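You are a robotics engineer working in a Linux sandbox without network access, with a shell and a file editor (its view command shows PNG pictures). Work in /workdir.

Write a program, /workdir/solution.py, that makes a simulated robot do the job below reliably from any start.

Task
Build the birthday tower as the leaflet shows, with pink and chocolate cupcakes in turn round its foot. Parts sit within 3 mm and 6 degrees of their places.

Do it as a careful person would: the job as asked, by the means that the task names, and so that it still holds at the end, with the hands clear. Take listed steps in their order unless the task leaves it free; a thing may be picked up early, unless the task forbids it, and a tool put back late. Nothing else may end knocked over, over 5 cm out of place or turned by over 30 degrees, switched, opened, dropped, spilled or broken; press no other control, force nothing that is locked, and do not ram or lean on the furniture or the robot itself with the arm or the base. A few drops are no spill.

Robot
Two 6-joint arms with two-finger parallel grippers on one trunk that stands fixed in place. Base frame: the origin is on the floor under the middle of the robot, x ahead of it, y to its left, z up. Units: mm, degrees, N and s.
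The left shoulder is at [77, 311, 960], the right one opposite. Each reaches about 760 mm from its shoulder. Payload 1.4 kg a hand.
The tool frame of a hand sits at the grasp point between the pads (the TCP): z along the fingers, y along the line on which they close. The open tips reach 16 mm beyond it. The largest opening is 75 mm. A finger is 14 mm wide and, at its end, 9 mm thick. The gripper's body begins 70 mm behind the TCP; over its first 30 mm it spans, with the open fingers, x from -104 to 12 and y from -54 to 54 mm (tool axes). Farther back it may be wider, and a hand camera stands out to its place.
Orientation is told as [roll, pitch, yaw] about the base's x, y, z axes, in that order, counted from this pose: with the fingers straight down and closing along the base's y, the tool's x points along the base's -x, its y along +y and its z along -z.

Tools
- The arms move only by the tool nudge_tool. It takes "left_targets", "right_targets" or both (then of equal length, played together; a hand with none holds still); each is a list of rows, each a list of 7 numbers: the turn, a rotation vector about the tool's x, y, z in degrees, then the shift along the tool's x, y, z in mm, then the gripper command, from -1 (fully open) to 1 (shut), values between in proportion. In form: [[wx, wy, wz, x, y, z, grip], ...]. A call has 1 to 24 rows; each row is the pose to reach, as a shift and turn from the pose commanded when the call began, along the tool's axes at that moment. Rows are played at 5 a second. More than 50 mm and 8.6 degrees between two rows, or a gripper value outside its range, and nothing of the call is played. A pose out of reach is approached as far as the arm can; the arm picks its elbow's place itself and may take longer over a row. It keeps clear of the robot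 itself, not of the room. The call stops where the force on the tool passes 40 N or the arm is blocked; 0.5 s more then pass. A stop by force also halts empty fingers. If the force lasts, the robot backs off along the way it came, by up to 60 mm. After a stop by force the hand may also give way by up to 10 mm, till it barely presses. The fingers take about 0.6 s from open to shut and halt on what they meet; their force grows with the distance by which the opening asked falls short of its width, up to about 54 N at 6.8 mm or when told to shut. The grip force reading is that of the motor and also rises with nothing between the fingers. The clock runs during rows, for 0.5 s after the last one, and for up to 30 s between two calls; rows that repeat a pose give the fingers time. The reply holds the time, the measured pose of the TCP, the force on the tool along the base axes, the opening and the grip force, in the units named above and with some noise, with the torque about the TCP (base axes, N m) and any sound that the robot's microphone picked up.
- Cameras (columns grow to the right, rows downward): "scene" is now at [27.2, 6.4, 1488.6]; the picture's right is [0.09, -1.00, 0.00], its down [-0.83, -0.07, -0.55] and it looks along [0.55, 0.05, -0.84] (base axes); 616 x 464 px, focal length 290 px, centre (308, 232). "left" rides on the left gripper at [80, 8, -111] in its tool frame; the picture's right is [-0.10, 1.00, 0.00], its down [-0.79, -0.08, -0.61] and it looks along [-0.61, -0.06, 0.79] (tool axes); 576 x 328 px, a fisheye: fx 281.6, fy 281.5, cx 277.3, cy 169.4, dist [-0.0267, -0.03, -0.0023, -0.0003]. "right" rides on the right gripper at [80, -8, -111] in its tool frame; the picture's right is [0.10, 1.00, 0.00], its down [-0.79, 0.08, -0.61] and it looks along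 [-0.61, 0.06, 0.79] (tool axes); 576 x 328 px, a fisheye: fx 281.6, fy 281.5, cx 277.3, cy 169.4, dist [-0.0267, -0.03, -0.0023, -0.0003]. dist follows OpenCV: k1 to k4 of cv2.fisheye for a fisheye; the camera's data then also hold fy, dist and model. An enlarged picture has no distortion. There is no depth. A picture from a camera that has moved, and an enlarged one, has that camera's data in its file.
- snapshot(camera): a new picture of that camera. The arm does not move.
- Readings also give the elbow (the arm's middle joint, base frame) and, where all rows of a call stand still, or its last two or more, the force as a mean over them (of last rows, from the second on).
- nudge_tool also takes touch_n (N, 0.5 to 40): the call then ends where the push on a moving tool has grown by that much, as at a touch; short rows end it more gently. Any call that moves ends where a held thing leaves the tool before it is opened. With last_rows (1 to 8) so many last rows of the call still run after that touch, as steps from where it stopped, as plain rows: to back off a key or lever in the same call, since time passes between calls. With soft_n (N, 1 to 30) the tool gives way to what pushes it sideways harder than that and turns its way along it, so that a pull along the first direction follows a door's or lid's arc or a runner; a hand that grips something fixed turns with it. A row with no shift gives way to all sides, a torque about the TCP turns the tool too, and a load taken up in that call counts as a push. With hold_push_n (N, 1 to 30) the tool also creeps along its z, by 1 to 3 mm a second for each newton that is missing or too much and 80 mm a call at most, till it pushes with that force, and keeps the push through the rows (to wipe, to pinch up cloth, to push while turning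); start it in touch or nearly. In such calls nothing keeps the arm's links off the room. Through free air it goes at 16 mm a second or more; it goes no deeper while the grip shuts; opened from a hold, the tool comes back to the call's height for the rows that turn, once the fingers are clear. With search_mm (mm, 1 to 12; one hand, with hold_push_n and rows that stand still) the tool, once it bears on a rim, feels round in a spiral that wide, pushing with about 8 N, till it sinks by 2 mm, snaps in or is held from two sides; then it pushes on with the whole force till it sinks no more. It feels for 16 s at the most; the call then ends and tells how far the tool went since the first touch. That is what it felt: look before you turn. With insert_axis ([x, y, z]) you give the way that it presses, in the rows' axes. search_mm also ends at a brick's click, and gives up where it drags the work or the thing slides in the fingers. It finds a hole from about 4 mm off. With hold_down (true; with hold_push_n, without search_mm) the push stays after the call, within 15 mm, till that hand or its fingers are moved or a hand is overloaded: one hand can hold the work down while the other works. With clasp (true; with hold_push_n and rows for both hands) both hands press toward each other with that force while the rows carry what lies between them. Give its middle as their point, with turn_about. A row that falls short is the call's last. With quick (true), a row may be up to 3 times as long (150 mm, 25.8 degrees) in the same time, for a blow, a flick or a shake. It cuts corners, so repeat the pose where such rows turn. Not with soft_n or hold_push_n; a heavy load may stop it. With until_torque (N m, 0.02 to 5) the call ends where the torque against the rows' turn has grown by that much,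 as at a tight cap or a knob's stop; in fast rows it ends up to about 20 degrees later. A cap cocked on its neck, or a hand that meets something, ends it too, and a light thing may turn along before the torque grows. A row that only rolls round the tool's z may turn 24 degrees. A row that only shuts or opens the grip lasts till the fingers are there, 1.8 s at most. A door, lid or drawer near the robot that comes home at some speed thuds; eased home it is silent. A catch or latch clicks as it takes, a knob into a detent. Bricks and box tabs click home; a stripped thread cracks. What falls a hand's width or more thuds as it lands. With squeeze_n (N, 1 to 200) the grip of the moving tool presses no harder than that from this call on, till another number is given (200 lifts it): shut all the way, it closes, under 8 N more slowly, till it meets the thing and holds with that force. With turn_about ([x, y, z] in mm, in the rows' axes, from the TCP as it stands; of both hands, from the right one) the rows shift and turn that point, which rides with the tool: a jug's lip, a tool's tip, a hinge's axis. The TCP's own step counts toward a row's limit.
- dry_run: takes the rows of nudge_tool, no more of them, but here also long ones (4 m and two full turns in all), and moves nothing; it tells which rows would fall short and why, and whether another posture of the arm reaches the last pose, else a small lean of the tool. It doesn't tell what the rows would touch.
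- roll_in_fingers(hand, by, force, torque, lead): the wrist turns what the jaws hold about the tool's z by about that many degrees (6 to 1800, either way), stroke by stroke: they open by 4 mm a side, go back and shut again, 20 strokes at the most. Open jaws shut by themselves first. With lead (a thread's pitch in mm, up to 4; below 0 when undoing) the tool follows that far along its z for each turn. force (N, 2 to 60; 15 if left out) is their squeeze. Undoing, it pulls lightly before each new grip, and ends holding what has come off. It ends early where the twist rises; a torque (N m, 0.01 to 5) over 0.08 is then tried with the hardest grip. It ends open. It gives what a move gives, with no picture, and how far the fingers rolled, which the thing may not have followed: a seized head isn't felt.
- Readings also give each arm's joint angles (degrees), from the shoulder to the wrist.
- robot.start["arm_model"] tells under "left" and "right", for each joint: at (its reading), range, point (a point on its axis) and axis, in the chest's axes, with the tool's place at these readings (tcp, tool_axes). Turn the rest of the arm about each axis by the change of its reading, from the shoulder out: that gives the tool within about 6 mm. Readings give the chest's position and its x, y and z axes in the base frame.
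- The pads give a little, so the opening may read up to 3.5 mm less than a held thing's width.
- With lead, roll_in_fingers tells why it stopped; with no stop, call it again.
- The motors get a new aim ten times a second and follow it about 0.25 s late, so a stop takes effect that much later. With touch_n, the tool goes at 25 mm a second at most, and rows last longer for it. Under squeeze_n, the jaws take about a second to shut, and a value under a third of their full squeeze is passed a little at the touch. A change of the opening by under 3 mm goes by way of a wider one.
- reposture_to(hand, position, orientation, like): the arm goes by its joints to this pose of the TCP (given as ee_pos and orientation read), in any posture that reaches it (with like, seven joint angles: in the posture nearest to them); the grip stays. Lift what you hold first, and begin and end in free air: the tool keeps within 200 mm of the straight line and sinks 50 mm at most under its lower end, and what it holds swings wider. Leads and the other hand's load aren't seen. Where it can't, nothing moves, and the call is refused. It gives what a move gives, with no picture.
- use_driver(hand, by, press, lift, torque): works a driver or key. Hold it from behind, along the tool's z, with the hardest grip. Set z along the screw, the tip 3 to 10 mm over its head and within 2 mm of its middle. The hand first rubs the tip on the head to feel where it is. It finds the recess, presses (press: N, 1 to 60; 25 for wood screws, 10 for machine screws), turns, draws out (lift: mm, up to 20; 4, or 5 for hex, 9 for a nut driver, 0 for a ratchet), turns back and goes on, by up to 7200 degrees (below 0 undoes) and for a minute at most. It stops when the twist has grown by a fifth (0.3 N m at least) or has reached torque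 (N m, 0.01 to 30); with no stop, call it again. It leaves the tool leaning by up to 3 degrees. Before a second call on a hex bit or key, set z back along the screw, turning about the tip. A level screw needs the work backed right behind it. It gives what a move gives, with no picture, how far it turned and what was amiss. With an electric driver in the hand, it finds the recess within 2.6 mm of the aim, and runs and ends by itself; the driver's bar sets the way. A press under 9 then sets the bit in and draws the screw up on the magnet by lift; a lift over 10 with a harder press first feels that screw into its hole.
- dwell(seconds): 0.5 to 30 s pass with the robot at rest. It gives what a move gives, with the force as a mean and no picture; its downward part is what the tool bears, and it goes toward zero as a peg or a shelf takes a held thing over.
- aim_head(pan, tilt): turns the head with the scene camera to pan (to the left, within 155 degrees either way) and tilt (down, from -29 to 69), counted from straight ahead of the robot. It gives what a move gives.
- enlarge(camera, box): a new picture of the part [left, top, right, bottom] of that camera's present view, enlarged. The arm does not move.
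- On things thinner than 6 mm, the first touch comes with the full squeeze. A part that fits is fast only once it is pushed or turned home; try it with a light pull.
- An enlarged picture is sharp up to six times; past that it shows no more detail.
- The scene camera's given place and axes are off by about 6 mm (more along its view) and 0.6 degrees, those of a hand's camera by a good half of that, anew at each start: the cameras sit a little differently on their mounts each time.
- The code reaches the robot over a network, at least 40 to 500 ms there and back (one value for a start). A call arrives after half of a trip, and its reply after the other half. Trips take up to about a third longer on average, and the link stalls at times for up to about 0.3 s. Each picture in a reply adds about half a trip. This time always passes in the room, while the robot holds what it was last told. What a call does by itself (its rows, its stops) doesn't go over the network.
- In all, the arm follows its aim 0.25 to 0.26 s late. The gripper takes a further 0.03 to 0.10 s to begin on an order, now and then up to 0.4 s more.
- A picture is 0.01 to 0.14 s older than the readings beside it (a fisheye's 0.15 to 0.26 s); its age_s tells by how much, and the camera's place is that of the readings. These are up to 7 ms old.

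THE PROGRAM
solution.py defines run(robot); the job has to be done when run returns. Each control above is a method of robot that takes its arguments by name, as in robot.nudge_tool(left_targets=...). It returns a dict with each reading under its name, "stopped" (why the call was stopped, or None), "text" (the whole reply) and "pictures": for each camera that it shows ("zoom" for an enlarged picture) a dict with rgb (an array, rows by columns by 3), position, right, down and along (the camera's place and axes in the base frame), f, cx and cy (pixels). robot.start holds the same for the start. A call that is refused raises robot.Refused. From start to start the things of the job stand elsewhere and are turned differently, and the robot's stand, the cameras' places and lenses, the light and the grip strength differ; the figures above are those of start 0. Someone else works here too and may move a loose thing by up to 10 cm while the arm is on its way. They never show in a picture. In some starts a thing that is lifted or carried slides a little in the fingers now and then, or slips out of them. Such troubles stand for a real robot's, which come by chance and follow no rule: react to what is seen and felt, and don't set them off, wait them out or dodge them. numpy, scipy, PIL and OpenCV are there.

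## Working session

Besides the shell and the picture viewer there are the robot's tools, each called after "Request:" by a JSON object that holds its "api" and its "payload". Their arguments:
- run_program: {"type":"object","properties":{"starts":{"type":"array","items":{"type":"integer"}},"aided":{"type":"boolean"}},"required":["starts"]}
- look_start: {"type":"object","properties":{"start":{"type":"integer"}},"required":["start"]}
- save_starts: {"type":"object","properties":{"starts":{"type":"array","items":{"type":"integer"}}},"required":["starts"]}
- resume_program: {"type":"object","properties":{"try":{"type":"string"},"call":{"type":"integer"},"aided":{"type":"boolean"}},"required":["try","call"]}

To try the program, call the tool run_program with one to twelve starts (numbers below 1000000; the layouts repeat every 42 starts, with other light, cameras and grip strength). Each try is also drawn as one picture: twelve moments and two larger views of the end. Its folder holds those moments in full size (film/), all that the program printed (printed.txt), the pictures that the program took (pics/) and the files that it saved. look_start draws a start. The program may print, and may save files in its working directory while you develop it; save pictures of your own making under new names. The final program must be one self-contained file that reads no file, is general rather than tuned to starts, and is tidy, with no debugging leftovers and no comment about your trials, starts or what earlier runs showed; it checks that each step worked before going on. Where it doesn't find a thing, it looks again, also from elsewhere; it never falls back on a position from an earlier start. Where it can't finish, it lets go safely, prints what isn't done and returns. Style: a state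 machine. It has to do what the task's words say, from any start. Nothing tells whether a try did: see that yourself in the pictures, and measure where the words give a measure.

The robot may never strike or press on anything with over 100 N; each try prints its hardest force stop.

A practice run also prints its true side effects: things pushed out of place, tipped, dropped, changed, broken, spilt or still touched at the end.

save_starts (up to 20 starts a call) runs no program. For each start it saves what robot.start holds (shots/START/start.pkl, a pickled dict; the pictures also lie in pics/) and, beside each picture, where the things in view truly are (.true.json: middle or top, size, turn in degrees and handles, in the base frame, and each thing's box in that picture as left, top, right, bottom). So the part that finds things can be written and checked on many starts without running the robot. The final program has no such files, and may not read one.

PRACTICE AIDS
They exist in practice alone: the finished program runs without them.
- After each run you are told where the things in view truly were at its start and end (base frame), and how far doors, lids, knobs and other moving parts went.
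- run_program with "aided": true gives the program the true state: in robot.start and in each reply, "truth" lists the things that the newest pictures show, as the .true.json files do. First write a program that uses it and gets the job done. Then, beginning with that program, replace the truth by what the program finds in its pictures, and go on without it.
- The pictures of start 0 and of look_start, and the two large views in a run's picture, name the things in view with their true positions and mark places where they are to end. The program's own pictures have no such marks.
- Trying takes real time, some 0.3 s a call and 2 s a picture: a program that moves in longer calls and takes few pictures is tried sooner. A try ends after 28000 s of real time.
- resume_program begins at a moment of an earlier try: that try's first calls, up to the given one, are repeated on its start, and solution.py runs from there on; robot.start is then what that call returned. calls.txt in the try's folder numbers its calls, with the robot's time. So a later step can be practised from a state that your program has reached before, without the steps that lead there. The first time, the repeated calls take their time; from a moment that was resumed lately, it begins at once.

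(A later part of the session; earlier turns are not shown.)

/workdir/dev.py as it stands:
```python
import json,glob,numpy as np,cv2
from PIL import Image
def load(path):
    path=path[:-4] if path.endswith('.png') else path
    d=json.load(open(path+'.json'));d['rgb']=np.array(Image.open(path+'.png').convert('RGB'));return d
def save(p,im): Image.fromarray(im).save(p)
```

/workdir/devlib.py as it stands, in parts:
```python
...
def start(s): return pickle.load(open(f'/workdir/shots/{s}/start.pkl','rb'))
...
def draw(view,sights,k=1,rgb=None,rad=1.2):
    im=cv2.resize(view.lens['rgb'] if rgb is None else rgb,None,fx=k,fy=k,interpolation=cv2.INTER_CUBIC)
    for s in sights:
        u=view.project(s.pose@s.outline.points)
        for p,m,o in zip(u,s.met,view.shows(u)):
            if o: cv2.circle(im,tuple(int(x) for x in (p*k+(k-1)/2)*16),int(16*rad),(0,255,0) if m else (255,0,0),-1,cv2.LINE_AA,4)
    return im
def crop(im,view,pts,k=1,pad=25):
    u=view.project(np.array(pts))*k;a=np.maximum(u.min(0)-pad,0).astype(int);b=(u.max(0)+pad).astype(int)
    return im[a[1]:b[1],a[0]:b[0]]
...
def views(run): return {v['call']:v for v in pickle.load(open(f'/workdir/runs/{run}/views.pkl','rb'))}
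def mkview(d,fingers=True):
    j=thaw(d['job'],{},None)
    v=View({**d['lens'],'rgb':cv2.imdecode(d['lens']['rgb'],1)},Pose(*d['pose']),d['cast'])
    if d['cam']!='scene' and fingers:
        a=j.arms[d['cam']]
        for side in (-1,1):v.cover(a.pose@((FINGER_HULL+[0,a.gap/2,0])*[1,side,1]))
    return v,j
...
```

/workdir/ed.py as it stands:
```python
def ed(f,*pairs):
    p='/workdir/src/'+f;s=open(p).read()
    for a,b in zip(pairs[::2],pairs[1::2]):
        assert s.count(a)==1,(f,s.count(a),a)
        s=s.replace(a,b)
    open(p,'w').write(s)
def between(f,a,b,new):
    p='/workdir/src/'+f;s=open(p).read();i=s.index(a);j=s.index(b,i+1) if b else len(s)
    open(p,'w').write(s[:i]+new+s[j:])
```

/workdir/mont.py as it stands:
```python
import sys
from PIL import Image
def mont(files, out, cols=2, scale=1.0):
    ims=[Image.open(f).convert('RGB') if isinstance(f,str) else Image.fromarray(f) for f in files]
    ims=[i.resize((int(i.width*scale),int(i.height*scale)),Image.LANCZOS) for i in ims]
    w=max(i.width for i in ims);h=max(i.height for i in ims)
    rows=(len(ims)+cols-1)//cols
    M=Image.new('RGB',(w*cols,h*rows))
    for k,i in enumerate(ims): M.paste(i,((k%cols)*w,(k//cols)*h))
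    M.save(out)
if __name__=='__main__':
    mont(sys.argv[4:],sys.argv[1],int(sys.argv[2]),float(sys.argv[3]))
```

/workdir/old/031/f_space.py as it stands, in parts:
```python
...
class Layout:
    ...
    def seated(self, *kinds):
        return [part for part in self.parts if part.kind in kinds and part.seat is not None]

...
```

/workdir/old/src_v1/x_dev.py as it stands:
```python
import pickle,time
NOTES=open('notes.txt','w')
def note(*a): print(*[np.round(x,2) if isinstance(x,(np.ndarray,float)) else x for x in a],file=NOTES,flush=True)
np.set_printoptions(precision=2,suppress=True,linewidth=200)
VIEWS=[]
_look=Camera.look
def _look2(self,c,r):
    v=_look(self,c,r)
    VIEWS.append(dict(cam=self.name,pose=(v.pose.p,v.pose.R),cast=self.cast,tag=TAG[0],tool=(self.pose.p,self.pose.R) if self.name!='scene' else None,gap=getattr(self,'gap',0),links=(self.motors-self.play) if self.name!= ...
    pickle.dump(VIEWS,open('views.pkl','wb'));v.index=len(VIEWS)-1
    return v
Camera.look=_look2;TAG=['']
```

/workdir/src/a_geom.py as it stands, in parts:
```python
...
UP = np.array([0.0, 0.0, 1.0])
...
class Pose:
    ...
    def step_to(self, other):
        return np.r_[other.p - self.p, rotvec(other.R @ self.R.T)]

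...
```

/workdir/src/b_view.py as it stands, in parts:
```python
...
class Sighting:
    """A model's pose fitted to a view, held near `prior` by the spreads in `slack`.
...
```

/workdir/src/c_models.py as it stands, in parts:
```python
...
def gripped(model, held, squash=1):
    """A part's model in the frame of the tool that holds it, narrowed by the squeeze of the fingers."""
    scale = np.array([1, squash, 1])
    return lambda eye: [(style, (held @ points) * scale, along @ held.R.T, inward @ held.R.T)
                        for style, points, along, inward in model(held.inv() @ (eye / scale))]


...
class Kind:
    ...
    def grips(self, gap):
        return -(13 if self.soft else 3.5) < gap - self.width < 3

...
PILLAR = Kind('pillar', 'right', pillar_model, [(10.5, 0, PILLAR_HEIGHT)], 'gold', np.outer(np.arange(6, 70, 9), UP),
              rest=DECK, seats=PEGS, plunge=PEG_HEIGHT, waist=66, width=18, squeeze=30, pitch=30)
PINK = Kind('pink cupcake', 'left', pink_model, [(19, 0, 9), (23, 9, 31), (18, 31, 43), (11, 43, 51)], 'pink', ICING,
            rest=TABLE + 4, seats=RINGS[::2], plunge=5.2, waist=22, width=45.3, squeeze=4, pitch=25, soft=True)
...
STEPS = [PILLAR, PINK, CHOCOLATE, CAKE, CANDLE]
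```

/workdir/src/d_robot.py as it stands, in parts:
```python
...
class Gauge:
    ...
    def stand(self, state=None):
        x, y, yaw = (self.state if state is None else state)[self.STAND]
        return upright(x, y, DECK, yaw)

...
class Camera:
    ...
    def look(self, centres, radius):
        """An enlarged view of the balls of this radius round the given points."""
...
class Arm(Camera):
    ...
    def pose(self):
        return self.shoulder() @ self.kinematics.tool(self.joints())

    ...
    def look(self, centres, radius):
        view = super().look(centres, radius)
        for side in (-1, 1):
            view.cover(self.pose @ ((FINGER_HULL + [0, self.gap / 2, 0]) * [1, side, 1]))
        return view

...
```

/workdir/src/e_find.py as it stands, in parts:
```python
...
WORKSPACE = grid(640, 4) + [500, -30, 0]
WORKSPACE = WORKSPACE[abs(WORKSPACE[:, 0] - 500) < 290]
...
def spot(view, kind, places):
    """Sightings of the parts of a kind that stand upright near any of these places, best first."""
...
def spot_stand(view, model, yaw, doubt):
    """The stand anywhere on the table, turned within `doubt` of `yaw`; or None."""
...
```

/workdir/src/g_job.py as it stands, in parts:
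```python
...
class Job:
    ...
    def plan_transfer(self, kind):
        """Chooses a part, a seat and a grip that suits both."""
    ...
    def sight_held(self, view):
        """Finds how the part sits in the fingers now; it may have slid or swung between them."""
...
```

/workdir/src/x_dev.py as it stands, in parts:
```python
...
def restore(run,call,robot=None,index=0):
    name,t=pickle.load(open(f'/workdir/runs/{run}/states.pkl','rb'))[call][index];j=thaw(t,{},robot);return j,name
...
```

```bash
cd /workdir; export OMP_NUM_THREADS=1; cp -r src old/037; python3 - <<'E'
from ed import *
ed('src/c_models.py',"return -(13 if self.soft else 3.5) < gap - self.width < 3","return (self.width / 2 if self.soft else self.width - 3.5) < gap < self.width + 3")
E
python3 - <<'E'
from devlib import *
V=views('037_start9');v,j=mkview(V[149]);h=j.held
j.sight_held(v);a=j.arm;k=j.part.kind
S=Sighting(v,gripped(k.model,j.held,a.gap/k.width),a.pose,[.01]*6)
S0=Sighting(v,gripped(k.model,h,a.gap/k.width),a.pose,[.01]*6)
print(S.share,S0.share)
pts=a.pose@np.array([[0,-45,0],[0,45,0],[45,0,0],[-45,0,0]])
cv2.imwrite('tmp/o.png',np.hstack([crop(draw(v,[s],3,rad=2),v,pts,3) for s in (S0,S)])[...,::-1])
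E
```

```text
Traceback (most recent call last):
  File "<stdin>", line 2, in <module>
  File "/workdir/ed.py", line 2, in ed
    p='/workdir/src/'+f;s=open(p).read()
                          ~~~~^^^
FileNotFoundError: [Errno 2] No such file or directory: '/workdir/src/src/c_models.py'
Traceback (most recent call last):
  File "<stdin>", line 3, in <module>
  File "/workdir/src/g_job.py", line 402, in sight_held
    raise Setback(f'the {kind.name} slipped out')
devlib.Setback: the pink cupcake slipped out
```

View /workdir/tmp/o.png

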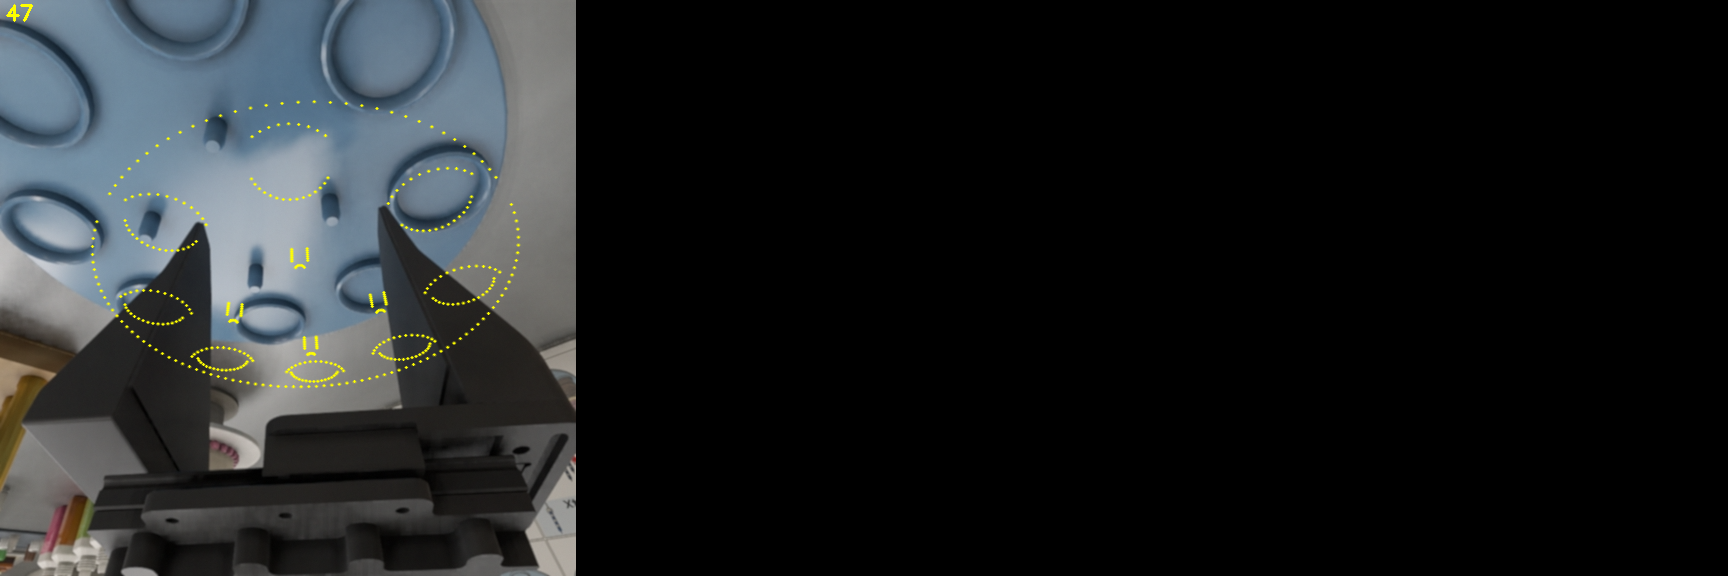

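```bash
cd /workdir; export OMP_NUM_THREADS=1; python3 - <<'E'
from ed import *
ed('c_models.py',"return -(13 if self.soft else 3.5) < gap - self.width < 3","return (self.width / 2 if self.soft else self.width - 3.5) < gap < self.width + 3")
E
python3 - <<'E'
from devlib import *
V=views('037_start9');v,j=mkview(V[149]);h=j.held
j.sight_held(v);a=j.arm;k=j.part.kind
S=Sighting(v,gripped(k.model,j.held,a.gap/k.width),a.pose,[.01]*6)
S0=Sighting(v,gripped(k.model,h,a.gap/k.width),a.pose,[.01]*6)
print(S.share,S0.share)
pts=a.pose@np.array([[0,-45,0],[0,45,0],[45,0,0],[-45,0,0]])
cv2.imwrite('tmp/o.png',np.hstack([crop(draw(v,[s],3,rad=2),v,pts,3) for s in (S0,S)])[...,::-1])
E
```

```text
held 0.84 [ 0.65 -0.16  0.71  0.13  0.54 -0.13] 30.7
in hand [-0.2  -0.01 -0.97  0.32  0.47  0.03]
0.8444444444444444 0.6666666666666666
```

View /workdir/tmp/o.png

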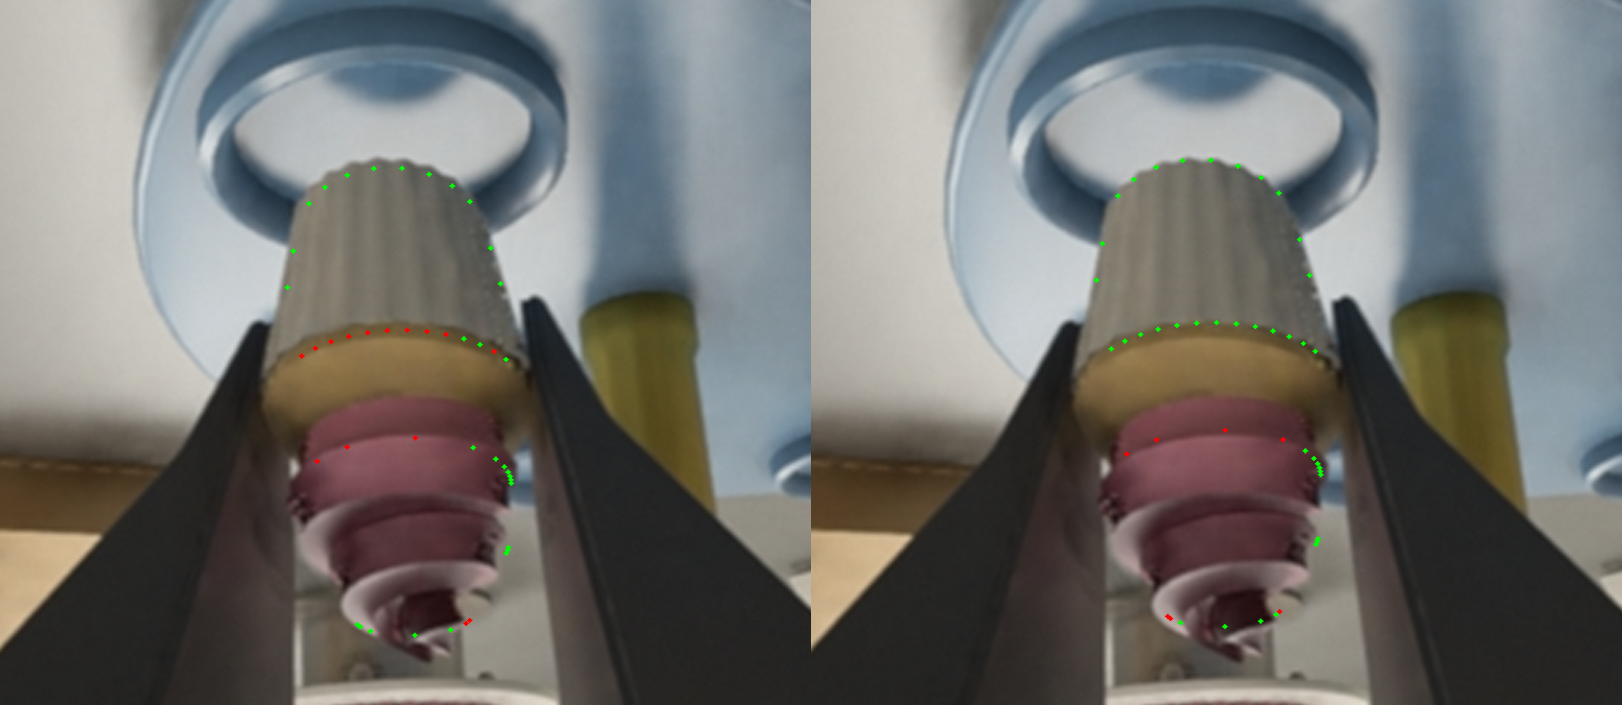

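```bash
cd /workdir; cat > solution.py <<'E'
def run(robot):
    s=robot.start
    print(s['text'])
    for k in range(3):
        r=robot.dwell(seconds=1);print(r['left_finger_gap'],r['left_grasp_force'])
E
grep -h "^[0-9]* [0-9]* \(gap\|held\)" runs/037_start{9,5,16,1,10,14}/notes.txt | awk '{ if ($3=="gap") g=$4; else if (g>22) {printf "%s>%s ", g, $NF; g=0} }'
```

```text
39.8>37.9 38.9>38.9 39.7>39.8 40.1>37.3 38.9>38.9 39.5>39.5 39.4>35.8 40.9>37.5 39.8>39.8 39.6>35.4 39.6>39.5 38.9>38.9 40.7>39.0 40.5>37.8 40.0>39.9 39.3>36.2 40.6>40.6 40.4>36.5 39.1>39.1 39.5>39.5 39.6>35.8 39.1>39.1 40.6>36.2 39.0>36.5 39.4>39.6 39.7>39.8 39.3>39.2 39.4>36.0 39.4>39.4 39.4>39.4 39.3>39.8 39.3>39.3 40.3>37.5 39.7>39.5 39.6>39.6 39.4>40.0 39.4>39.4 39.6>36.1 39.5>39.5 39.8>39.6 39.8>39.6 39.8>39.8 39.2>39.1 
```

Request:
{"api": "resume_program", "payload": {"try": "037_start9", "call": 147}}

```text
start 9: the program ran to its end; ended at 283 s after 3 calls; force stops 0; side effects: tw cupcake0 is still touched; picture: runs/038_start9/film.png
truly, at the start (base frame, mm): blue tower stand middle [563.0, -50.0, 759.0], turned 8.0 degrees; pink cupcake middle [455.0, 315.0, 769.0], turned 79.0 degrees; chocolate cupcake middle [450.0, 226.0, 769.0], turned -31.0 degrees; pink cupcake middle [537.0, 208.0, 769.0], turned 86.0 degrees; chocolate cupcake middle [543.0, 305.0, 769.0], turned 78.0 degrees; pink cupcake middle [623.0, 298.0, 769.0], turned 82.0 degrees; chocolate cupcake middle [612.0, 198.0, 769.0], turned -133.0 degrees; pink cupcake middle [699.0, 264.0, 769.0], turned -86.0 degrees; chocolate cupcake middle [688.0, 187.0, 769.0], turned -39.0 degrees; gold pillar middle [499.0, -249.0, 809.0], turned -78.0 degrees; striped candle middle [450.0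, -260.0, 786.0], turned -78.0 degrees; gold pillar middle [509.0, -296.0, 809.0], turned -78.0 degrees; striped candle middle [460.0, -307.0, 786.0], turned -78.0 degrees; gold pillar middle [519.0, -343.0, 809.0], turned -78.0 degrees; striped candle middle [470.0, -354.0, 786.0], turned -78.0 degrees; gold pillar middle [529.0, -390.0, 809.0], turned -78.0 degrees
truly, at the end (base frame, mm): blue tower stand middle [551.0, -27.0, 759.0], turned 5.0 degrees; pink cupcake middle [454.0, 315.0, 828.0], turned 79.0 degrees; chocolate cupcake middle [450.0, 226.0, 769.0], turned -31.0 degrees; pink cupcake middle [537.0, 208.0, 769.0], turned 86.0 degrees; chocolate cupcake middle [543.0, 305.0, 769.0], turned 78.0 degrees; pink cupcake middle [623.0, 298.0, 769.0], turned 82.0 degrees; chocolate cupcake middle [612.0, 198.0, 769.0], turned -133.0 degrees; pink cupcake middle [699.0, 264.0, 769.0], turned -86.0 degrees; chocolate cupcake middle [688.0, 187.0, 769.0], turned -39.0 degrees; gold pillar middle [579.0, 8.0, 809.0], turned -43.0 degrees; striped candle middle [449.0, -260.0, 786.0], turned -78.0 degrees; gold pillar middle [586.0, -56.0, 809.0], turned -21.0 degrees; striped candle middle [460.0, -307.0, 786.0], turned -78.0 degrees; gold pillar middle [516.0, 2.0, 809.0], turned 1.0 degrees; striped candle middle [470.0, -354.0, 786.0], turned -78.0 degrees; gold pillar middle [522.0, -61.0, 809.0], turned -38.0 degrees
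time: 277.9
left_ee_pos: [454.2, 316.5, 829.7]
left_orientation: [-0.7, -34.8, 2.7]
left_force: [0.0, 0.2, -2.0]
left_wrist_torque: [0.03, -0.01, -0.04]
left_finger_gap: 38.1
left_grasp_force: 3.2
left_joint angles: [-2.7, 17.3, 0.0, 125.8, 2.0, 89.3, 0.0]
left_elbow: [156.9, 302.6, 1210.3]
right_ee_pos: [239.9, -539.5, 1018.7]
right_orientation: [-0.1, -14.5, -44.9]
right_force: [0.9, -0.5, -0.1]
right_wrist_torque: [0.01, -0.01, -0.01]
right_finger_gap: 31.1
right_grasp_force: 0.2
right_joint angles: [-53.0, 2.8, 0.0, 92.1, 70.7, 88.1, -7.9]
right_elbow: [76.8, -325.4, 1225.0]
left joints allow a turn about the tool's z of: [120.0, -120.0]
chest position: [0.0, 0.0, 960.1]
chest axes: [[1.0, 0.0, 0.0], [0.0, 1.0, 0.0], [0.0, 0.0, 1.0]]
head pan, tilt: [0.1, 55.1]
38.1 3.3
38.1 3.5
38.1 3.2
```

```bash
cd /workdir; cat > solution.py <<'E'
import numpy as np
def run(robot):
    up=np.array([-np.sin(np.radians(35)),0,-np.cos(np.radians(35))])
    def rows(d,n,g): return [[0,0,0,*map(float,d*(k+1)/n),g] for k in range(n)]
    def go(tag,r,**k):
        x=robot.nudge_tool(left_targets=r,**k);print(tag,x['left_finger_gap'],x['left_grasp_force'],x['left_ee_pos'][2],x['stopped'] or '',end=' | ')
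    for gap,sq in ((0,4),(0,4),(0,4),(0,4),(34,4),(34,4),(34,4),(37,5),(37,5),(38,200),(38,200)):
        g=1-2*gap/75
        print(gap,sq,end=': ')
        go('c',[[0]*6+[g]]*2,squeeze_n=sq)
        go('up',rows(up*40,6,g))
        go('s',rows(up*0,2,g))
        go('side',rows(np.array([0,-15,0]),3,g))
        go('back',rows(np.array([0,15,0]),3,g))
        go('dn',rows(up*-40,6,g))
        go('o',[[0]*6+[1-2*58/75]]*2,squeeze_n=200)
        print()
E
```

```text
(no output)
```

Request:
{"api": "resume_program", "payload": {"try": "037_start9", "call": 145}}

```text
start 9: the program ran to its end; ended at 385 s after 77 calls; force stops 0; side effects: tw cupcake0 broken; picture: runs/039_start9/film.png
truly, at the start (base frame, mm): blue tower stand middle [563.0, -50.0, 759.0], turned 8.0 degrees; pink cupcake middle [455.0, 315.0, 769.0], turned 79.0 degrees; chocolate cupcake middle [450.0, 226.0, 769.0], turned -31.0 degrees; pink cupcake middle [537.0, 208.0, 769.0], turned 86.0 degrees; chocolate cupcake middle [543.0, 305.0, 769.0], turned 78.0 degrees; pink cupcake middle [623.0, 298.0, 769.0], turned 82.0 degrees; chocolate cupcake middle [612.0, 198.0, 769.0], turned -133.0 degrees; pink cupcake middle [699.0, 264.0, 769.0], turned -86.0 degrees; chocolate cupcake middle [688.0, 187.0, 769.0], turned -39.0 degrees; gold pillar middle [499.0, -249.0, 809.0], turned -78.0 degrees; striped candle middle [450.0, -260.0, 786.0], turned -78.0 degrees; gold pillar middle [509.0, -296.0, 809.0], turned -78.0 degrees; striped candle middle [460.0, -307.0, 786.0], turned -78.0 degrees; gold pillar middle [519.0, -343.0, 809.0], turned -78.0 degrees; striped candle middle [470.0, -354.0, 786.0], turned -78.0 degrees; gold pillar middle [529.0, -390.0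, 809.0], turned -78.0 degrees
truly, at the end (base frame, mm): blue tower stand middle [551.0, -27.0, 759.0], turned 5.0 degrees; pink cupcake middle [450.0, 312.0, 769.0], turned 70.0 degrees; chocolate cupcake middle [450.0, 226.0, 769.0], turned -31.0 degrees; pink cupcake middle [537.0, 208.0, 769.0], turned 86.0 degrees; chocolate cupcake middle [543.0, 305.0, 769.0], turned 78.0 degrees; pink cupcake middle [623.0, 298.0, 769.0], turned 82.0 degrees; chocolate cupcake middle [612.0, 198.0, 769.0], turned -133.0 degrees; pink cupcake middle [699.0, 264.0, 769.0], turned -86.0 degrees; chocolate cupcake middle [687.0, 187.0, 769.0], turned -39.0 degrees; gold pillar middle [579.0, 8.0, 809.0], turned -43.0 degrees; striped candle middle [449.0, -260.0, 786.0], turned -78.0 degrees; gold pillar middle [586.0, -56.0, 809.0], turned -21.0 degrees; striped candle middle [460.0, -307.0, 786.0], turned -78.0 degrees; gold pillar middle [516.0, 2.0, 809.0], turned 1.0 degrees; striped candle middle [470.0, -354.0, 786.0], turned -78.0 degrees; gold pillar middle [522.0, -61.0, 809.0], turned -38.0 degrees
0 4: c 40.8 8.3 770.9  | up 38.4 3.6 802.5  | s 38.4 3.5 802.7  | side 38.4 3.2 802.6  | back 38.4 3.3 804.1  | dn 38.4 3.4 775.2  | o 58.1 0.1 774.7  | 
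0 4: c 38.8 2.6 774.5  | up 38.8 2.7 802.8  | s 38.8 3.0 802.8  | side 38.8 3.1 803.8  | back 38.8 2.7 804.5  | dn 38.8 3.1 774.6  | o 57.7 0.0 774.4  | 
0 4: c 38.7 2.8 773.9  | up 38.7 3.1 803.0  | s 38.7 2.5 803.1  | side 38.7 3.3 804.2  | back 38.7 3.0 805.1  | dn 38.7 2.7 773.7  | o 57.8 0.0 773.5  | 
0 4: c 39.1 2.6 773.4  | up 39.1 2.8 802.0  | s 39.1 2.6 802.1  | side 39.1 2.2 803.0  | back 39.1 2.0 804.7  | dn 39.1 3.4 774.2  | o 58.1 0.0 774.4  | 
34 4: c 38.9 2.8 774.3  | up 38.6 2.4 802.5  | s 38.6 2.5 802.5  | side 38.6 2.8 803.1  | back 38.6 2.7 804.2  | dn 38.6 2.6 774.8  | o 57.8 0.1 774.4  | 
34 4: c 38.7 3.2 774.3  | up 38.7 3.0 802.9  | s 38.7 3.2 802.9  | side 38.7 2.8 803.5  | back 38.7 2.8 803.7  | dn 38.7 2.6 774.9  | o 57.9 0.0 775.3  | 
34 4: c 38.9 3.4 775.3  | up 38.9 2.9 802.8  | s 38.9 3.0 802.8  | side 38.9 3.1 803.6  | back 38.9 3.7 803.6  | dn 38.9 2.8 775.1  | o 57.4 0.1 775.0  | 
37 5: c 38.6 8.7 774.9  | up 37.3 4.1 802.9  | s 37.3 4.7 803.6  | side 37.3 3.6 803.5  | back 37.3 4.5 803.7  | dn 37.3 3.5 775.1  | o 58.3 0.0 775.2  | 
37 5: c 39.3 2.7 774.4  | up 36.5 0.1 803.6 stopped in row 6 (left hand): the held thing left the tool; the commanded pose is now the measured one | s 36.5 0.0 803.6  | side 36.5 0.0 803.6  | back 36.5 0.0 803.6  | dn 36.6 1.2 778.8  | o 58.4 0.0 770.1  | 
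38 200: c 40.9 0.1 770.2 stopped in row 2 (left hand): the held thing left the tool; the commanded pose is now the measured one | up 38.1 0.0 801.4  | s 38.1 0.1 801.5  | side 38.1 0.1 803.3  | back 38.1 0.0 803.9  | dn 38.6 0.2 775.9  | o 58.7 0.0 775.9  | 
38 200: c 38.4 0.2 775.8  | up 37.8 0.0 801.5  | s 37.8 0.2 802.1  | side 37.8 0.1 803.1  | back 37.8 0.0 804.4  | dn 37.8 0.3 775.8  | o 58.1 0.0 775.3  |
```

```bash
cd /workdir; python3 - <<'E'
import glob,numpy as np
for d in sorted(glob.glob('runs/037_start*')):
    T={int(l.split()[0]):float(l.split()[1]) for l in open(d+'/calls.txt') if l.split()[0].isdigit()}
    out=[];g=None
    for l in open(d+'/notes.txt'):
        w=l.split()
        if len(w)>3 and w[2]=='gap' and float(w[3])>22:g=(int(w[0]),float(w[3]))
        if len(w)>3 and w[2]=='held' and g:
            c=g[0];out.append(f'{T[c]-T[c-1]:.1f}s {g[1]}>{w[-1]}');g=None
    print(d[9:],' | '.join(out))
E
cat runs/039_start9/calls.txt | awk 'NR>145 {printf "%s ", $2}' | head -c 900; ls src/x_exp*; sed -n 1,14p src/x_exp2.py
```

```text
start1 1.9s 39.5>39.5 | 2.0s 39.6>35.8 | 2.0s 39.1>39.1 | 2.0s 40.6>36.2 | 2.3s 39.0>36.5 | 2.2s 39.4>39.6 | 2.2s 39.7>39.8 | 3.2s 39.3>39.2
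start10 2.0s 39.4>36.0 | 2.1s 39.4>39.4 | 2.1s 39.4>39.4 | 2.0s 39.3>39.8 | 3.0s 39.3>39.3 | 2.3s 40.3>37.5 | 2.4s 39.7>39.5 | 2.7s 39.6>39.6
start13 2.2s 39.5>34.9 | 2.0s 39.8>40.0 | 2.1s 39.4>39.4 | 2.1s 40.7>35.1 | 2.3s 40.2>38.2 | 2.8s 39.7>39.4 | 2.2s 40.6>38.1 | 2.8s 39.0>39.0
start14 2.1s 39.4>40.0 | 2.2s 39.4>39.4 | 2.2s 39.6>36.1 | 2.2s 39.5>39.5 | 2.6s 39.8>39.6 | 2.5s 39.8>39.6 | 2.6s 39.8>39.8 | 2.7s 39.2>39.1
start15 2.0s 39.3>39.3 | 2.0s 38.7>38.7 | 1.8s 40.3>38.2 | 2.2s 37.7>37.3 | 2.4s 39.4>39.4 | 2.3s 39.4>39.4 | 2.6s 39.5>39.8 | 2.4s 39.7>39.7
start16 2.3s 38.9>38.9 | 2.1s 40.7>39.0 | 2.1s 40.5>37.8 | 2.4s 40.0>39.9 | 2.6s 39.3>36.2 | 2.7s 40.6>40.6 | 3.4s 40.4>36.5 | 3.2s 39.1>39.1
start17 2.1s 39.2>39.2 | 1.9s 40.1>40.1 | 2.1s 39.3>39.3 | 2.2s 37.5>37.4 | 2.4s 39.5>39.5 | 2.4s 39.5>40.0 | 2.4s 40.0>40.0 | 2.4s 40.4>40.4
start18 2.2s 38.9>36.5 | 1.8s 39.3>36.2 | 2.2s 38.2>38.2 | 2.1s 40.5>36.9
start19 2.1s 39.6>39.2 | 2.2s 37.8>38.0 | 2.0s 39.1>39.0 | 2.1s 39.6>39.9
start2 2.1s 39.3>39.3 | 2.1s 39.4>39.5 | 2.0s 39.1>39.1 | 2.0s 39.9>39.9 | 2.5s 38.6>38.6 | 2.4s 39.6>39.6 | 2.3s 39.4>36.0
start5 2.0s 40.1>37.3 | 2.2s 38.9>38.9 | 2.2s 39.5>39.5 | 2.1s 39.4>35.8 | 2.3s 40.9>37.5 | 2.5s 39.8>39.8 | 2.7s 39.6>35.4 | 2.6s 39.6>39.5
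start9 1.8s 39.8>37.9 | 2.0s 38.9>38.9 | 2.0s 39.7>39.8
275.7 277.5 278.5 279.7 280.9 282.7 283.9 285.9 287.7 288.7 289.9 291.1 292.9 294.1 296.1 297.9 298.9 300.1 301.2 303.1 304.2 306.3 308.1 309.1 310.3 311.5 313.3 314.5 316.5 318.3 319.3 320.5 321.7 323.5 324.7 326.7 328.5 329.5 330.7 331.9 333.7 334.9 336.9 338.7 339.7 340.9 342.1 343.9 345.1 347.1 348.9 349.9 351.1 352.2 354.1 355.2 357.3 359.3 360.3 361.5 362.7 364.5 365.7 367.1 369.4 370.4 371.6 372.8 374.5 375.7 376.9 378.8 379.8 381.0 382.2 384.0 385.2 src/x_exp1.py
src/x_exp2.py
def panorama(self):
    """The table in one sharp view, stitched from enlargements."""
    zoom, frame = 4, np.array(self.lens['rgb'].shape[1::-1])
    tile = frame // zoom
    corner = (to_pixels(self.lens, self.eye().inv() @ [440, -30, TABLE + 30]) - tile * [1.5, 1]).astype(int)
    tiles = [[self.robot.enlarge(camera='scene', box=np.r_[corner + tile * [i, j], corner + tile * [i + 1, j + 1]].tolist())
              ['pictures']['zoom'] for i in range(3)] for j in range(2)]
    rgb = np.vstack([np.hstack([picture['rgb'] for picture in row]) for row in tiles])
    return {**tiles[0][0], 'rgb': rgb}
def run(robot):
    G=Gauge();L=Arm(robot,G,'left');R=Arm(robot,G,'right');T=robot.start['truth']
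    L.rehome(Pose([150,-0+560,1020],lean(45,0)));R.rehome(Pose([150,-560,1020],lean(-45,0)))
    robot.aim_head(pan=0,tilt=55);r=robot.snapshot(camera='scene');S=Camera(robot,G,'scene',r['pictures']['scene'])
    p=panorama(S);pickle.dump(dict(pic=p,cast=S.cast,truth=r.get('truth'),t0=T),open('pano.pkl','wb'))
```

```bash
cd /workdir; grep -n -m1 -B3 -A2 "gap 39" runs/037_start1/notes.txt; grep -m1 "plan pink" runs/037_start1/notes.txt; cat > solution.py <<'E'
import numpy as np
from scipy.spatial.transform import Rotation
def run(robot):
    R=Rotation.from_euler('xyz',robot.start['left_orientation'],degrees=True).as_matrix()@np.diag([-1.,1,-1]);up=R[2]
    def rows(d,n,g): return [[0,0,0,*map(float,d*(k+1)/n),g] for k in range(n)]
    def go(r,**k):
        x=robot.nudge_tool(left_targets=r,**k);return '%.1f/%.1f%s'%(x['left_finger_gap'],x['left_grasp_force'],'!' if x['stopped'] else '')
    for gap,sq,n in ((34,4,14),(0,4,30)):
        g=1-2*gap/75
        print(gap,sq,end=': ')
        for _ in range(n):
            print(go([[0]*6+[g]]*2,squeeze_n=sq),go([[0]*6+[g]]*2),go(rows(up*20,4,g)),end=' | ')
            go(rows(up*-20,4,g))
            go([[0]*6+[1-2*58/75]]*2,squeeze_n=200)
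        print()
E
```

```text
125-138 231 STATE fetch
126-141 266 part 0.86 [-2.08 -1.93 -0.13 -0.04  0.01  0.03]
127-145 273   settle 3 [ 4.42 -0.86  0.24] [-0.03  0.02  0.73] [-0.61  0.33 -0.38]
128:146 275 gap 39.5 [ 0.62  0.18  1.4  -0.54  0.12 -0.64]
129-147 277 STATE carry
130-147 277 carry 5.87 1.48
138 231 plan pink cupcake [312.13 285.09 744.  ] 2 6.47 20.0
```

Request:
{"api": "resume_program", "payload": {"try": "037_start1", "call": 145}}

```text
start 1: the program ran to its end; ended at 588 s after 220 calls; force stops 0; side effects: none; picture: runs/040_start1/film.png
truly, at the start (base frame, mm): blue tower stand middle [373.0, -45.0, 759.0], turned -13.0 degrees; pink cupcake middle [317.0, 284.0, 769.0], turned -3.0 degrees; chocolate cupcake middle [313.0, 206.0, 769.0], turned 44.0 degrees; pink cupcake middle [389.0, 202.0, 769.0], turned 91.0 degrees; chocolate cupcake middle [393.0, 279.0, 769.0], turned 138.0 degrees; pink cupcake middle [469.0, 275.0, 769.0], turned -175.0 degrees; chocolate cupcake middle [459.0, 172.0, 769.0], turned -101.0 degrees; pink cupcake middle [549.0, 288.0, 769.0], turned 37.0 degrees; chocolate cupcake middle [541.0, 193.0, 769.0], turned -34.0 degrees; gold pillar middle [366.0, -261.0, 809.0], turned -100.0 degrees; striped candle middle [317.0, -252.0, 786.0], turned -100.0 degrees; gold pillar middle [358.0, -308.0, 809.0], turned -100.0 degrees; striped candle middle [309.0, -300.0, 786.0], turned -100.0 degrees; gold pillar middle [350.0, -355.0, 809.0], turned -100.0 degrees; striped candle middle [301.0, -347.0, 786.0], turned -100.0 degrees; gold pillar middle [342.0, -403.0, 809.0], turned -100.0 degrees
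truly, at the end (base frame, mm): blue tower stand middle [426.0, -18.0, 759.0], turned -17.0 degrees; pink cupcake middle [320.0, 282.0, 769.0], turned -8.0 degrees; chocolate cupcake middle [313.0, 206.0, 769.0], turned 44.0 degrees; pink cupcake middle [389.0, 202.0, 769.0], turned 91.0 degrees; chocolate cupcake middle [393.0, 279.0, 769.0], turned 138.0 degrees; pink cupcake middle [469.0, 275.0, 769.0], turned -175.0 degrees; chocolate cupcake middle [459.0, 172.0, 769.0], turned -101.0 degrees; pink cupcake middle [549.0, 288.0, 769.0], turned 37.0 degrees; chocolate cupcake middle [541.0, 193.0, 769.0], turned -34.0 degrees; gold pillar middle [387.0, -39.0, 809.0], turned -72.0 degrees; striped candle middle [317.0, -252.0, 786.0], turned -100.0 degrees; gold pillar middle [448.0, -58.0, 809.0], turned -109.0 degrees; striped candle middle [309.0, -299.0, 786.0], turned -100.0 degrees; gold pillar middle [405.0, 22.0, 809.0], turned -100.0 degrees; striped candle middle [301.0, -346.0, 786.0], turned -100.0 degrees; gold pillar middle [466.0, 4.0, 809.0], turned -111.0 degrees
34 4: 39.0/12.2 37.5/4.7 37.5/5.2 | 40.2/3.1 37.1/4.7 37.1/4.5 | 39.8/8.9 38.5/4.0 38.5/3.8 | 39.1/3.4 39.1/3.1 39.1/3.1 | 39.1/2.9 39.1/3.6 39.1/3.3 | 39.2/3.0 39.2/2.8 39.2/2.3 | 39.3/2.9 39.2/2.8 39.2/2.7 | 39.3/3.0 39.3/2.4 39.3/2.9 | 40.1/2.6 37.0/4.7 37.0/5.3 | 39.9/2.4 36.0/6.7 36.0/6.5 | 39.2/3.0 39.1/3.0 39.1/2.6 | 38.9/2.5 38.9/3.0 38.9/2.7 | 39.2/2.4 39.2/3.1 39.2/2.9 | 39.1/2.8 39.1/2.8 39.1/3.1 | 
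0 4: 39.9/2.1 36.9/5.3 36.9/5.2 | 38.1/3.6 38.1/3.6 38.1/3.5 | 39.1/3.2 39.1/2.7 39.1/2.8 | 38.6/3.3 38.9/3.0 38.9/2.9 | 39.4/2.7 36.2/6.4 36.2/6.3 | 39.6/2.4 39.5/2.2 36.7/3.9 | 38.8/2.5 38.8/2.9 38.8/3.2 | 39.0/2.5 39.0/2.2 39.0/2.7 | 39.2/2.1 32.9/15.7 32.8/6.4 | 35.5/2.5 33.3/4.2 33.4/4.7 | 35.2/3.1 35.2/3.1 35.2/3.5 | 35.3/6.2 34.9/3.3 34.9/3.0 | 36.0/3.3 35.5/3.0 35.5/2.2 | 35.5/2.9 35.5/2.1 35.5/2.8 | 36.4/10.5 33.8/4.0 33.8/4.3 | 34.5/3.6 34.9/3.0 34.9/3.0 | 36.5/8.5 34.3/3.5 34.3/4.1 | 35.3/6.1 34.7/3.2 34.7/3.6 | 35.6/2.3 35.6/2.5 35.3/1.7 | 36.0/2.3 30.0/2.3 31.0/6.7 | 32.8/6.1 32.3/4.2 32.3/4.4 | 33.4/3.3 33.4/3.3 33.4/3.0 | 33.0/4.0 33.0/3.5 33.0/3.0 | 33.2/4.5 32.9/3.6 32.9/3.4 | 33.3/4.8 32.7/3.8 32.7/3.4 | 33.3/5.1 32.9/3.8 32.9/3.5 | 33.4/5.8 32.8/3.8 32.8/3.9 | 33.1/4.4 32.8/3.7 32.8/3.4 | 32.7/3.5 32.9/3.8 32.9/3.8 | 32.8/4.5 33.0/3.5 33.0/3.6 |
```

```bash
cd /workdir; cat > solution.py <<'E'
import numpy as np
from scipy.spatial.transform import Rotation
def run(robot):
    R=Rotation.from_euler('xyz',robot.start['left_orientation'],degrees=True).as_matrix()@np.diag([-1.,1,-1]);up=R[2]
    def rows(d,n,g): return [[0,0,0,*map(float,d*(k+1)/n),g] for k in range(n)]
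    def go(r,**k):
        x=robot.nudge_tool(left_targets=r,**k);print(x['left_finger_gap'],x['left_grasp_force'],x['left_ee_pos'],x['stopped'],[l for l in x['text'].split('\n') if 'hud' in l or 'ound' in l])
    g=1-2*34.5/75
    go([[0]*6+[g]]*2,squeeze_n=4);go(rows(up*75,6,g));go([[0]*6+[-1]]*4,squeeze_n=200);go(rows(up*75,6,-1))
E
```

```text
(no output)
```

Request:
{"api": "resume_program", "payload": {"try": "037_start1", "call": 145}}

```text
start 1: the program ran to its end; ended at 279 s after 4 calls; force stops 0; side effects: none; picture: runs/041_start1/film.png
truly, at the start (base frame, mm): blue tower stand middle [373.0, -45.0, 759.0], turned -13.0 degrees; pink cupcake middle [317.0, 284.0, 769.0], turned -3.0 degrees; chocolate cupcake middle [313.0, 206.0, 769.0], turned 44.0 degrees; pink cupcake middle [389.0, 202.0, 769.0], turned 91.0 degrees; chocolate cupcake middle [393.0, 279.0, 769.0], turned 138.0 degrees; pink cupcake middle [469.0, 275.0, 769.0], turned -175.0 degrees; chocolate cupcake middle [459.0, 172.0, 769.0], turned -101.0 degrees; pink cupcake middle [549.0, 288.0, 769.0], turned 37.0 degrees; chocolate cupcake middle [541.0, 193.0, 769.0], turned -34.0 degrees; gold pillar middle [366.0, -261.0, 809.0], turned -100.0 degrees; striped candle middle [317.0, -252.0, 786.0], turned -100.0 degrees; gold pillar middle [358.0, -308.0, 809.0], turned -100.0 degrees; striped candle middle [309.0, -300.0, 786.0], turned -100.0 degrees; gold pillar middle [350.0, -355.0, 809.0], turned -100.0 degrees; striped candle middle [301.0, -347.0, 786.0], turned -100.0 degrees; gold pillar middle [342.0, -403.0, 809.0], turned -100.0 degrees
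truly, at the end (base frame, mm): blue tower stand middle [426.0, -18.0, 759.0], turned -17.0 degrees; pink cupcake middle [314.0, 283.0, 769.0], turned -3.0 degrees; chocolate cupcake middle [313.0, 206.0, 769.0], turned 44.0 degrees; pink cupcake middle [389.0, 202.0, 769.0], turned 91.0 degrees; chocolate cupcake middle [393.0, 279.0, 769.0], turned 138.0 degrees; pink cupcake middle [469.0, 275.0, 769.0], turned -175.0 degrees; chocolate cupcake middle [459.0, 172.0, 769.0], turned -101.0 degrees; pink cupcake middle [549.0, 288.0, 769.0], turned 37.0 degrees; chocolate cupcake middle [541.0, 193.0, 769.0], turned -34.0 degrees; gold pillar middle [387.0, -39.0, 809.0], turned -72.0 degrees; striped candle middle [317.0, -252.0, 786.0], turned -100.0 degrees; gold pillar middle [448.0, -58.0, 809.0], turned -109.0 degrees; striped candle middle [309.0, -299.0, 786.0], turned -100.0 degrees; gold pillar middle [405.0, 22.0, 809.0], turned -100.0 degrees; striped candle middle [301.0, -346.0, 786.0], turned -100.0 degrees; gold pillar middle [466.0, 4.0, 809.0], turned -111.0 degrees
39.5 2.6 [316.9, 282.4, 772.1] None []
39.5 2.8 [314.9, 283.3, 841.7] None []
74.7 0.1 [315.3, 283.2, 842.4] None []
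74.7 0.0 [315.8, 282.4, 916.9] None []
```

```bash
cd /workdir; export OMP_NUM_THREADS=1; grep -h " real " runs/037_start*/notes.txt; python3 - <<'E'
from devlib import *
import cProfile,pstats,resource
rss=lambda:resource.getrusage(0).ru_maxrss//1024
print('base',rss())
j,n=restore('037_start1',138,None,-1);print(n,rss())
pr=cProfile.Profile();pr.enable();j.plan_transfer(PINK);pr.disable();print(rss())
pstats.Stats(pr).sort_stats('tottime').print_stats(6)
V=views('037_start1');v,j=mkview(V[138]);print('view',rss())
pr=cProfile.Profile();pr.enable();S=spot_stand(v,stand_model,0,45);print(rss())
for k in STEPS:spot(v,k,WORKSPACE+UP*k.rest)
pr.disable();print(rss())
pstats.Stats(pr).sort_stats('cumtime').print_stats(8)
E
```

```text
494 1002 real 1930.0 cpu 163.57
518 1112 real 2077.76 cpu 190.69
513 986 real 2370.56 cpu 355.91
496 1141 real 1986.22 cpu 157.37
486 986 real 1952.35 cpu 184.21
486 1175 real 2005.62 cpu 162.22
597 1470 real 2492.58 cpu 433.49
741 1530 real 2575.51 cpu 206.97
478 1072 real 1926.35 cpu 164.9
354 471 real 2177.53 cpu 439.55
base 86
fetch 101
plan pink cupcake [312.13 285.09 744.  ] 2 6.47 20.0
101
         219673 function calls (219670 primitive calls) in 1.201 seconds

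   Ordered by: internal time
   List reduced from 202 to 6 due to restriction <6>

   ncalls  tottime  percall  cumtime  percall filename:lineno(function)
      105    0.562    0.005    0.703    0.007 /workdir/src/f_space.py:29(clearance)
       71    0.164    0.002    0.164    0.002 {method 'dot' of 'numpy.ndarray' objects}
    24291    0.040    0.000    0.040    0.000 {built-in method builtins.abs}
     1158    0.040    0.000    0.040    0.000 {Rodrigues}
     5244    0.030    0.000    0.038    0.000 /workdir/src/a_geom.py:58(__matmul__)
      105    0.030    0.000    0.049    0.000 /workdir/src/a_geom.py:139(solve)


view 309
362
362
         2284238 function calls (2281118 primitive calls) in 15.850 seconds

   Ordered by: cumulative time
   List reduced from 198 to 8 due to restriction <8>

   ncalls  tottime  percall  cumtime  percall filename:lineno(function)
        5    0.005    0.001   11.500    2.300 /workdir/src/e_find.py:26(spot)
       86    0.328    0.004    5.899    0.069 /workdir/src/b_view.py:171(sweep)
4338/1218    0.009    0.000    5.514    0.005 {built-in method builtins.max}
       83    0.001    0.000    5.512    0.066 /workdir/src/e_find.py:22(best_sighting)
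      251    0.002    0.000    5.510    0.022 /workdir/src/e_find.py:23(<genexpr>)
      168    0.407    0.002    5.508    0.033 /workdir/src/b_view.py:141(__init__)
    13712    3.363    0.000    5.046    0.000 /workdir/src/b_view.py:62(project)
      214    1.213    0.006    4.567    0.021 /workdir/src/b_view.py:101(match)
```

```bash
cd /workdir; export OMP_NUM_THREADS=1; cat mk.sh; cat > src/x_t.py <<'E'
RESUME=('037_start13',380,-1)
def experiment(job):
    arm=job.arm;L=job.layout
    view=arm.look(job.gauge.stand().p+UP*60,110)
    for p in L.seated(PILLAR):
        S=Sighting(view,pillar_model,L.pose(p),[3,3,2,.5,.5,3],(12,8,5,3,2));print(S.share,L.pose(p).step_to(S.pose))
    job.sight_stand=lambda *a,**k:None
    job.run(job.insert)
E
sh mk.sh src/x_t.py
```

```text
cd /workdir && cat src/[a-k]_*.py src/x_dev.py $1 > solution.py && python -m py_compile solution.py && python -m pyflakes solution.py 2>/dev/null | grep -v -e redefinition -e experiment
```

Request:
{"api": "resume_program", "payload": {"try": "037_start13", "call": 380}}

```text
start 13: the program crashed; ended at 893 s after 47 calls; force stops 0; side effects: tw pillar2 on the floor; tw cupcake2 broken; picture: runs/042_start13/film.png
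truly, at the start (base frame, mm): blue tower stand middle [452.0, -115.0, 759.0], turned -95.0 degrees; pink cupcake middle [367.0, 233.0, 769.0], turned 0.0 degrees; chocolate cupcake middle [366.0, 155.0, 769.0], turned 47.0 degrees; pink cupcake middle [442.0, 155.0, 769.0], turned 94.0 degrees; chocolate cupcake middle [443.0, 233.0, 769.0], turned 141.0 degrees; pink cupcake middle [519.0, 233.0, 769.0], turned -172.0 degrees; chocolate cupcake middle [518.0, 155.0, 769.0], turned -125.0 degrees; pink cupcake middle [595.0, 259.0, 769.0], turned -42.0 degrees; chocolate cupcake middle [594.0, 154.0, 769.0], turned -31.0 degrees; gold pillar middle [387.0, -294.0, 809.0], turned -93.0 degrees; striped candle middle [337.0, -292.0, 786.0], turned -93.0 degrees; gold pillar middle [385.0, -342.0, 809.0], turned -93.0 degrees; striped candle middle [335.0, -340.0, 786.0], turned -93.0 degrees; gold pillar middle [382.0, -390.0, 809.0], turned -93.0 degrees; striped candle middle [332.0, -387.0, 786.0], turned -93.0 degrees; gold pillar middle [380.0, -438.0, 809.0], turned -93.0 degrees
truly, at the end (base frame, mm): blue tower stand middle [408.0, -112.0, 759.0], turned -77.0 degrees; pink cupcake middle [306.0, -128.0, 786.0], turned -16.0 degrees; chocolate cupcake middle [159.0, -69.0, 68.0], turned 108.0 degrees; pink cupcake middle [385.0, -16.0, 782.0], turned 100.0 degrees; chocolate cupcake middle [362.0, -130.0, 784.0], turned 132.0 degrees; pink cupcake middle [519.0, 233.0, 769.0], turned -172.0 degrees; chocolate cupcake middle [331.0, -59.0, 792.0], turned -107.0 degrees; pink cupcake middle [595.0, 259.0, 769.0], turned -42.0 degrees; chocolate cupcake middle [439.0, 41.0, 765.0], turned -114.0 degrees; gold pillar middle [560.0, 93.0, 749.0], turned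 94.0 degrees; striped candle middle [336.0, -292.0, 786.0], turned -92.0 degrees; gold pillar middle [447.0, -136.0, 809.0], turned 7.0 degrees; striped candle middle [335.0, -340.0, 786.0], turned -92.0 degrees; gold pillar middle [87.0, -219.0, 9.0], turned 135.0 degrees; striped candle middle [333.0, -388.0, 786.0], turned -92.0 degrees; gold pillar middle [385.0, -151.0, 809.0], turned -73.0 degrees
e right arm cannot reach there.
Setback: the right arm finds no clear way.
Setback: the right arm cannot reach there.
Setback: the right arm finds no clear way.
Setback: the right arm cannot reach there.
Setback: the right arm finds no clear way.
Setback: the right arm cannot reach there.
Setback: the right arm finds no clear way.
Setback: the right arm cannot reach there.
Setback: the right arm finds no clear way.
Setback: the right arm cannot reach there.
Setback: the right arm finds no clear way.
Setback: the right arm cannot reach there.
Setback: the right arm finds no clear way.
Setback: the right arm cannot reach there.
Setback: the right arm finds no clear way.
Setback: the right arm cannot reach there.
Setback: the right arm finds no clear way.
Setback: the right arm cannot reach there.
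Setback: the right arm finds no clear way.
Setback: the right arm cannot reach there.
Setback: the right arm finds no clear way.
Setback: the right arm cannot reach there.
Setback: the right arm finds no clear way.
Setback: the right arm cannot reach there.
Setback: the right arm finds no clear way.
Setback: the right arm cannot reach there.
Setback: the right arm finds no clear way.
Setback: the right arm cannot reach there.
Setback: the right arm finds no clear way.
Setback: the right arm cannot reach there.
Setback: the right arm finds no clear way.
Setback: the right arm cannot reach there.
Setback: the right arm finds no clear way.
Setback: the right arm cannot reach there.
Setback: the right arm finds no clear way.
Setback: the right arm cannot reach there.
Setback: the right arm finds no clear way.
Setback: the right arm cannot reach there.
Setback: the right arm finds no clear way.
Setback: the right arm cannot reach there.
Setback: the right arm finds no clear way.
Setback: the right arm cannot reach there.
Setback: the right arm finds no clear way.
Not done: 4 of 4 (candle) not in place.
Traceback (most recent call last):
  File "solution.py", line 1826, in run
    finally:dump()
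            ~~~~^^
  File "solution.py", line 1790, in dump
    pickle.dump(STATES,open('states.pkl','wb'));pickle.dump(VIEWS,open('views.pkl','wb'))
    ~~~~~~~~~~~^^^^^^^^^^^^^^^^^^^^^^^^^^^^^^^^
AttributeError: Can't get local object 'experiment.<locals>.<lambda>'
```

```bash
cd /workdir; head -20 runs/042_start13/notes.txt; head -5 runs/042_start13/printed.txt; ls runs/042_start13/film runs/042_start13/pics | head -30
```

```text
381 0 STATE insert
382 0 above 0.83 [-7.15 -2.57 -0.    0.89 -0.41  4.25]
382 0 seat [-1.92 -0.43 21.68] 2.01
385 828   settle 2 [ 3.58  1.01 -0.52] [-0.24  0.26  0.14] [-0.07  0.56 -0.86]
386 830 insert [-0.58  0.76  2.08] [ 0.65 -0.23  0.26]
386 830 STATE release
390 834 placed 0.11 [-1.49  2.6  -0.59 -1.78 -2.03  4.94]
390 834 astray 0.16 [-13.9  -10.44   3.73   1.34   0.18  -5.29]
390 834 SETBACK the cake is not to be seen in its place
390 834 STATE recover
391 836 TEXT heard: thud
392 838 STATE survey
392 838 SETBACK the right arm finds no clear way
392 838 STATE recover
394 841 STATE survey
394 841 SETBACK the right arm finds no clear way
394 841 STATE recover
395 843 SETBACK the right arm cannot reach there
395 843 STATE survey
395 843 SETBACK the right arm finds no clear way
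0.16 [-1.27  1.55 -1.26 -0.07 -0.09 -0.  ]
0.06666666666666667 [ 0.27 -0.58  1.02  0.02  0.01 -0.  ]
0.04918032786885246 [-1.16 -0.01 -0.81  0.   -0.06  0.  ]
0.08 [-0.57  0.3  -1.02  0.05 -0.08 -0.  ]
Setback: the cake is not to be seen in its place.
runs/042_start13/film:
00_0s.png
01_35s.png
02_75s.png
03_111s.png
04_144s.png
05_206s.png
06_281s.png
07_390s.png
08_482s.png
09_603s.png
10_841s.png
11_893s.png

runs/042_start13/pics:
429_zoom.json
429_zoom.png
430_zoom.json
430_zoom.png
438_zoom.json
438_zoom.png
```

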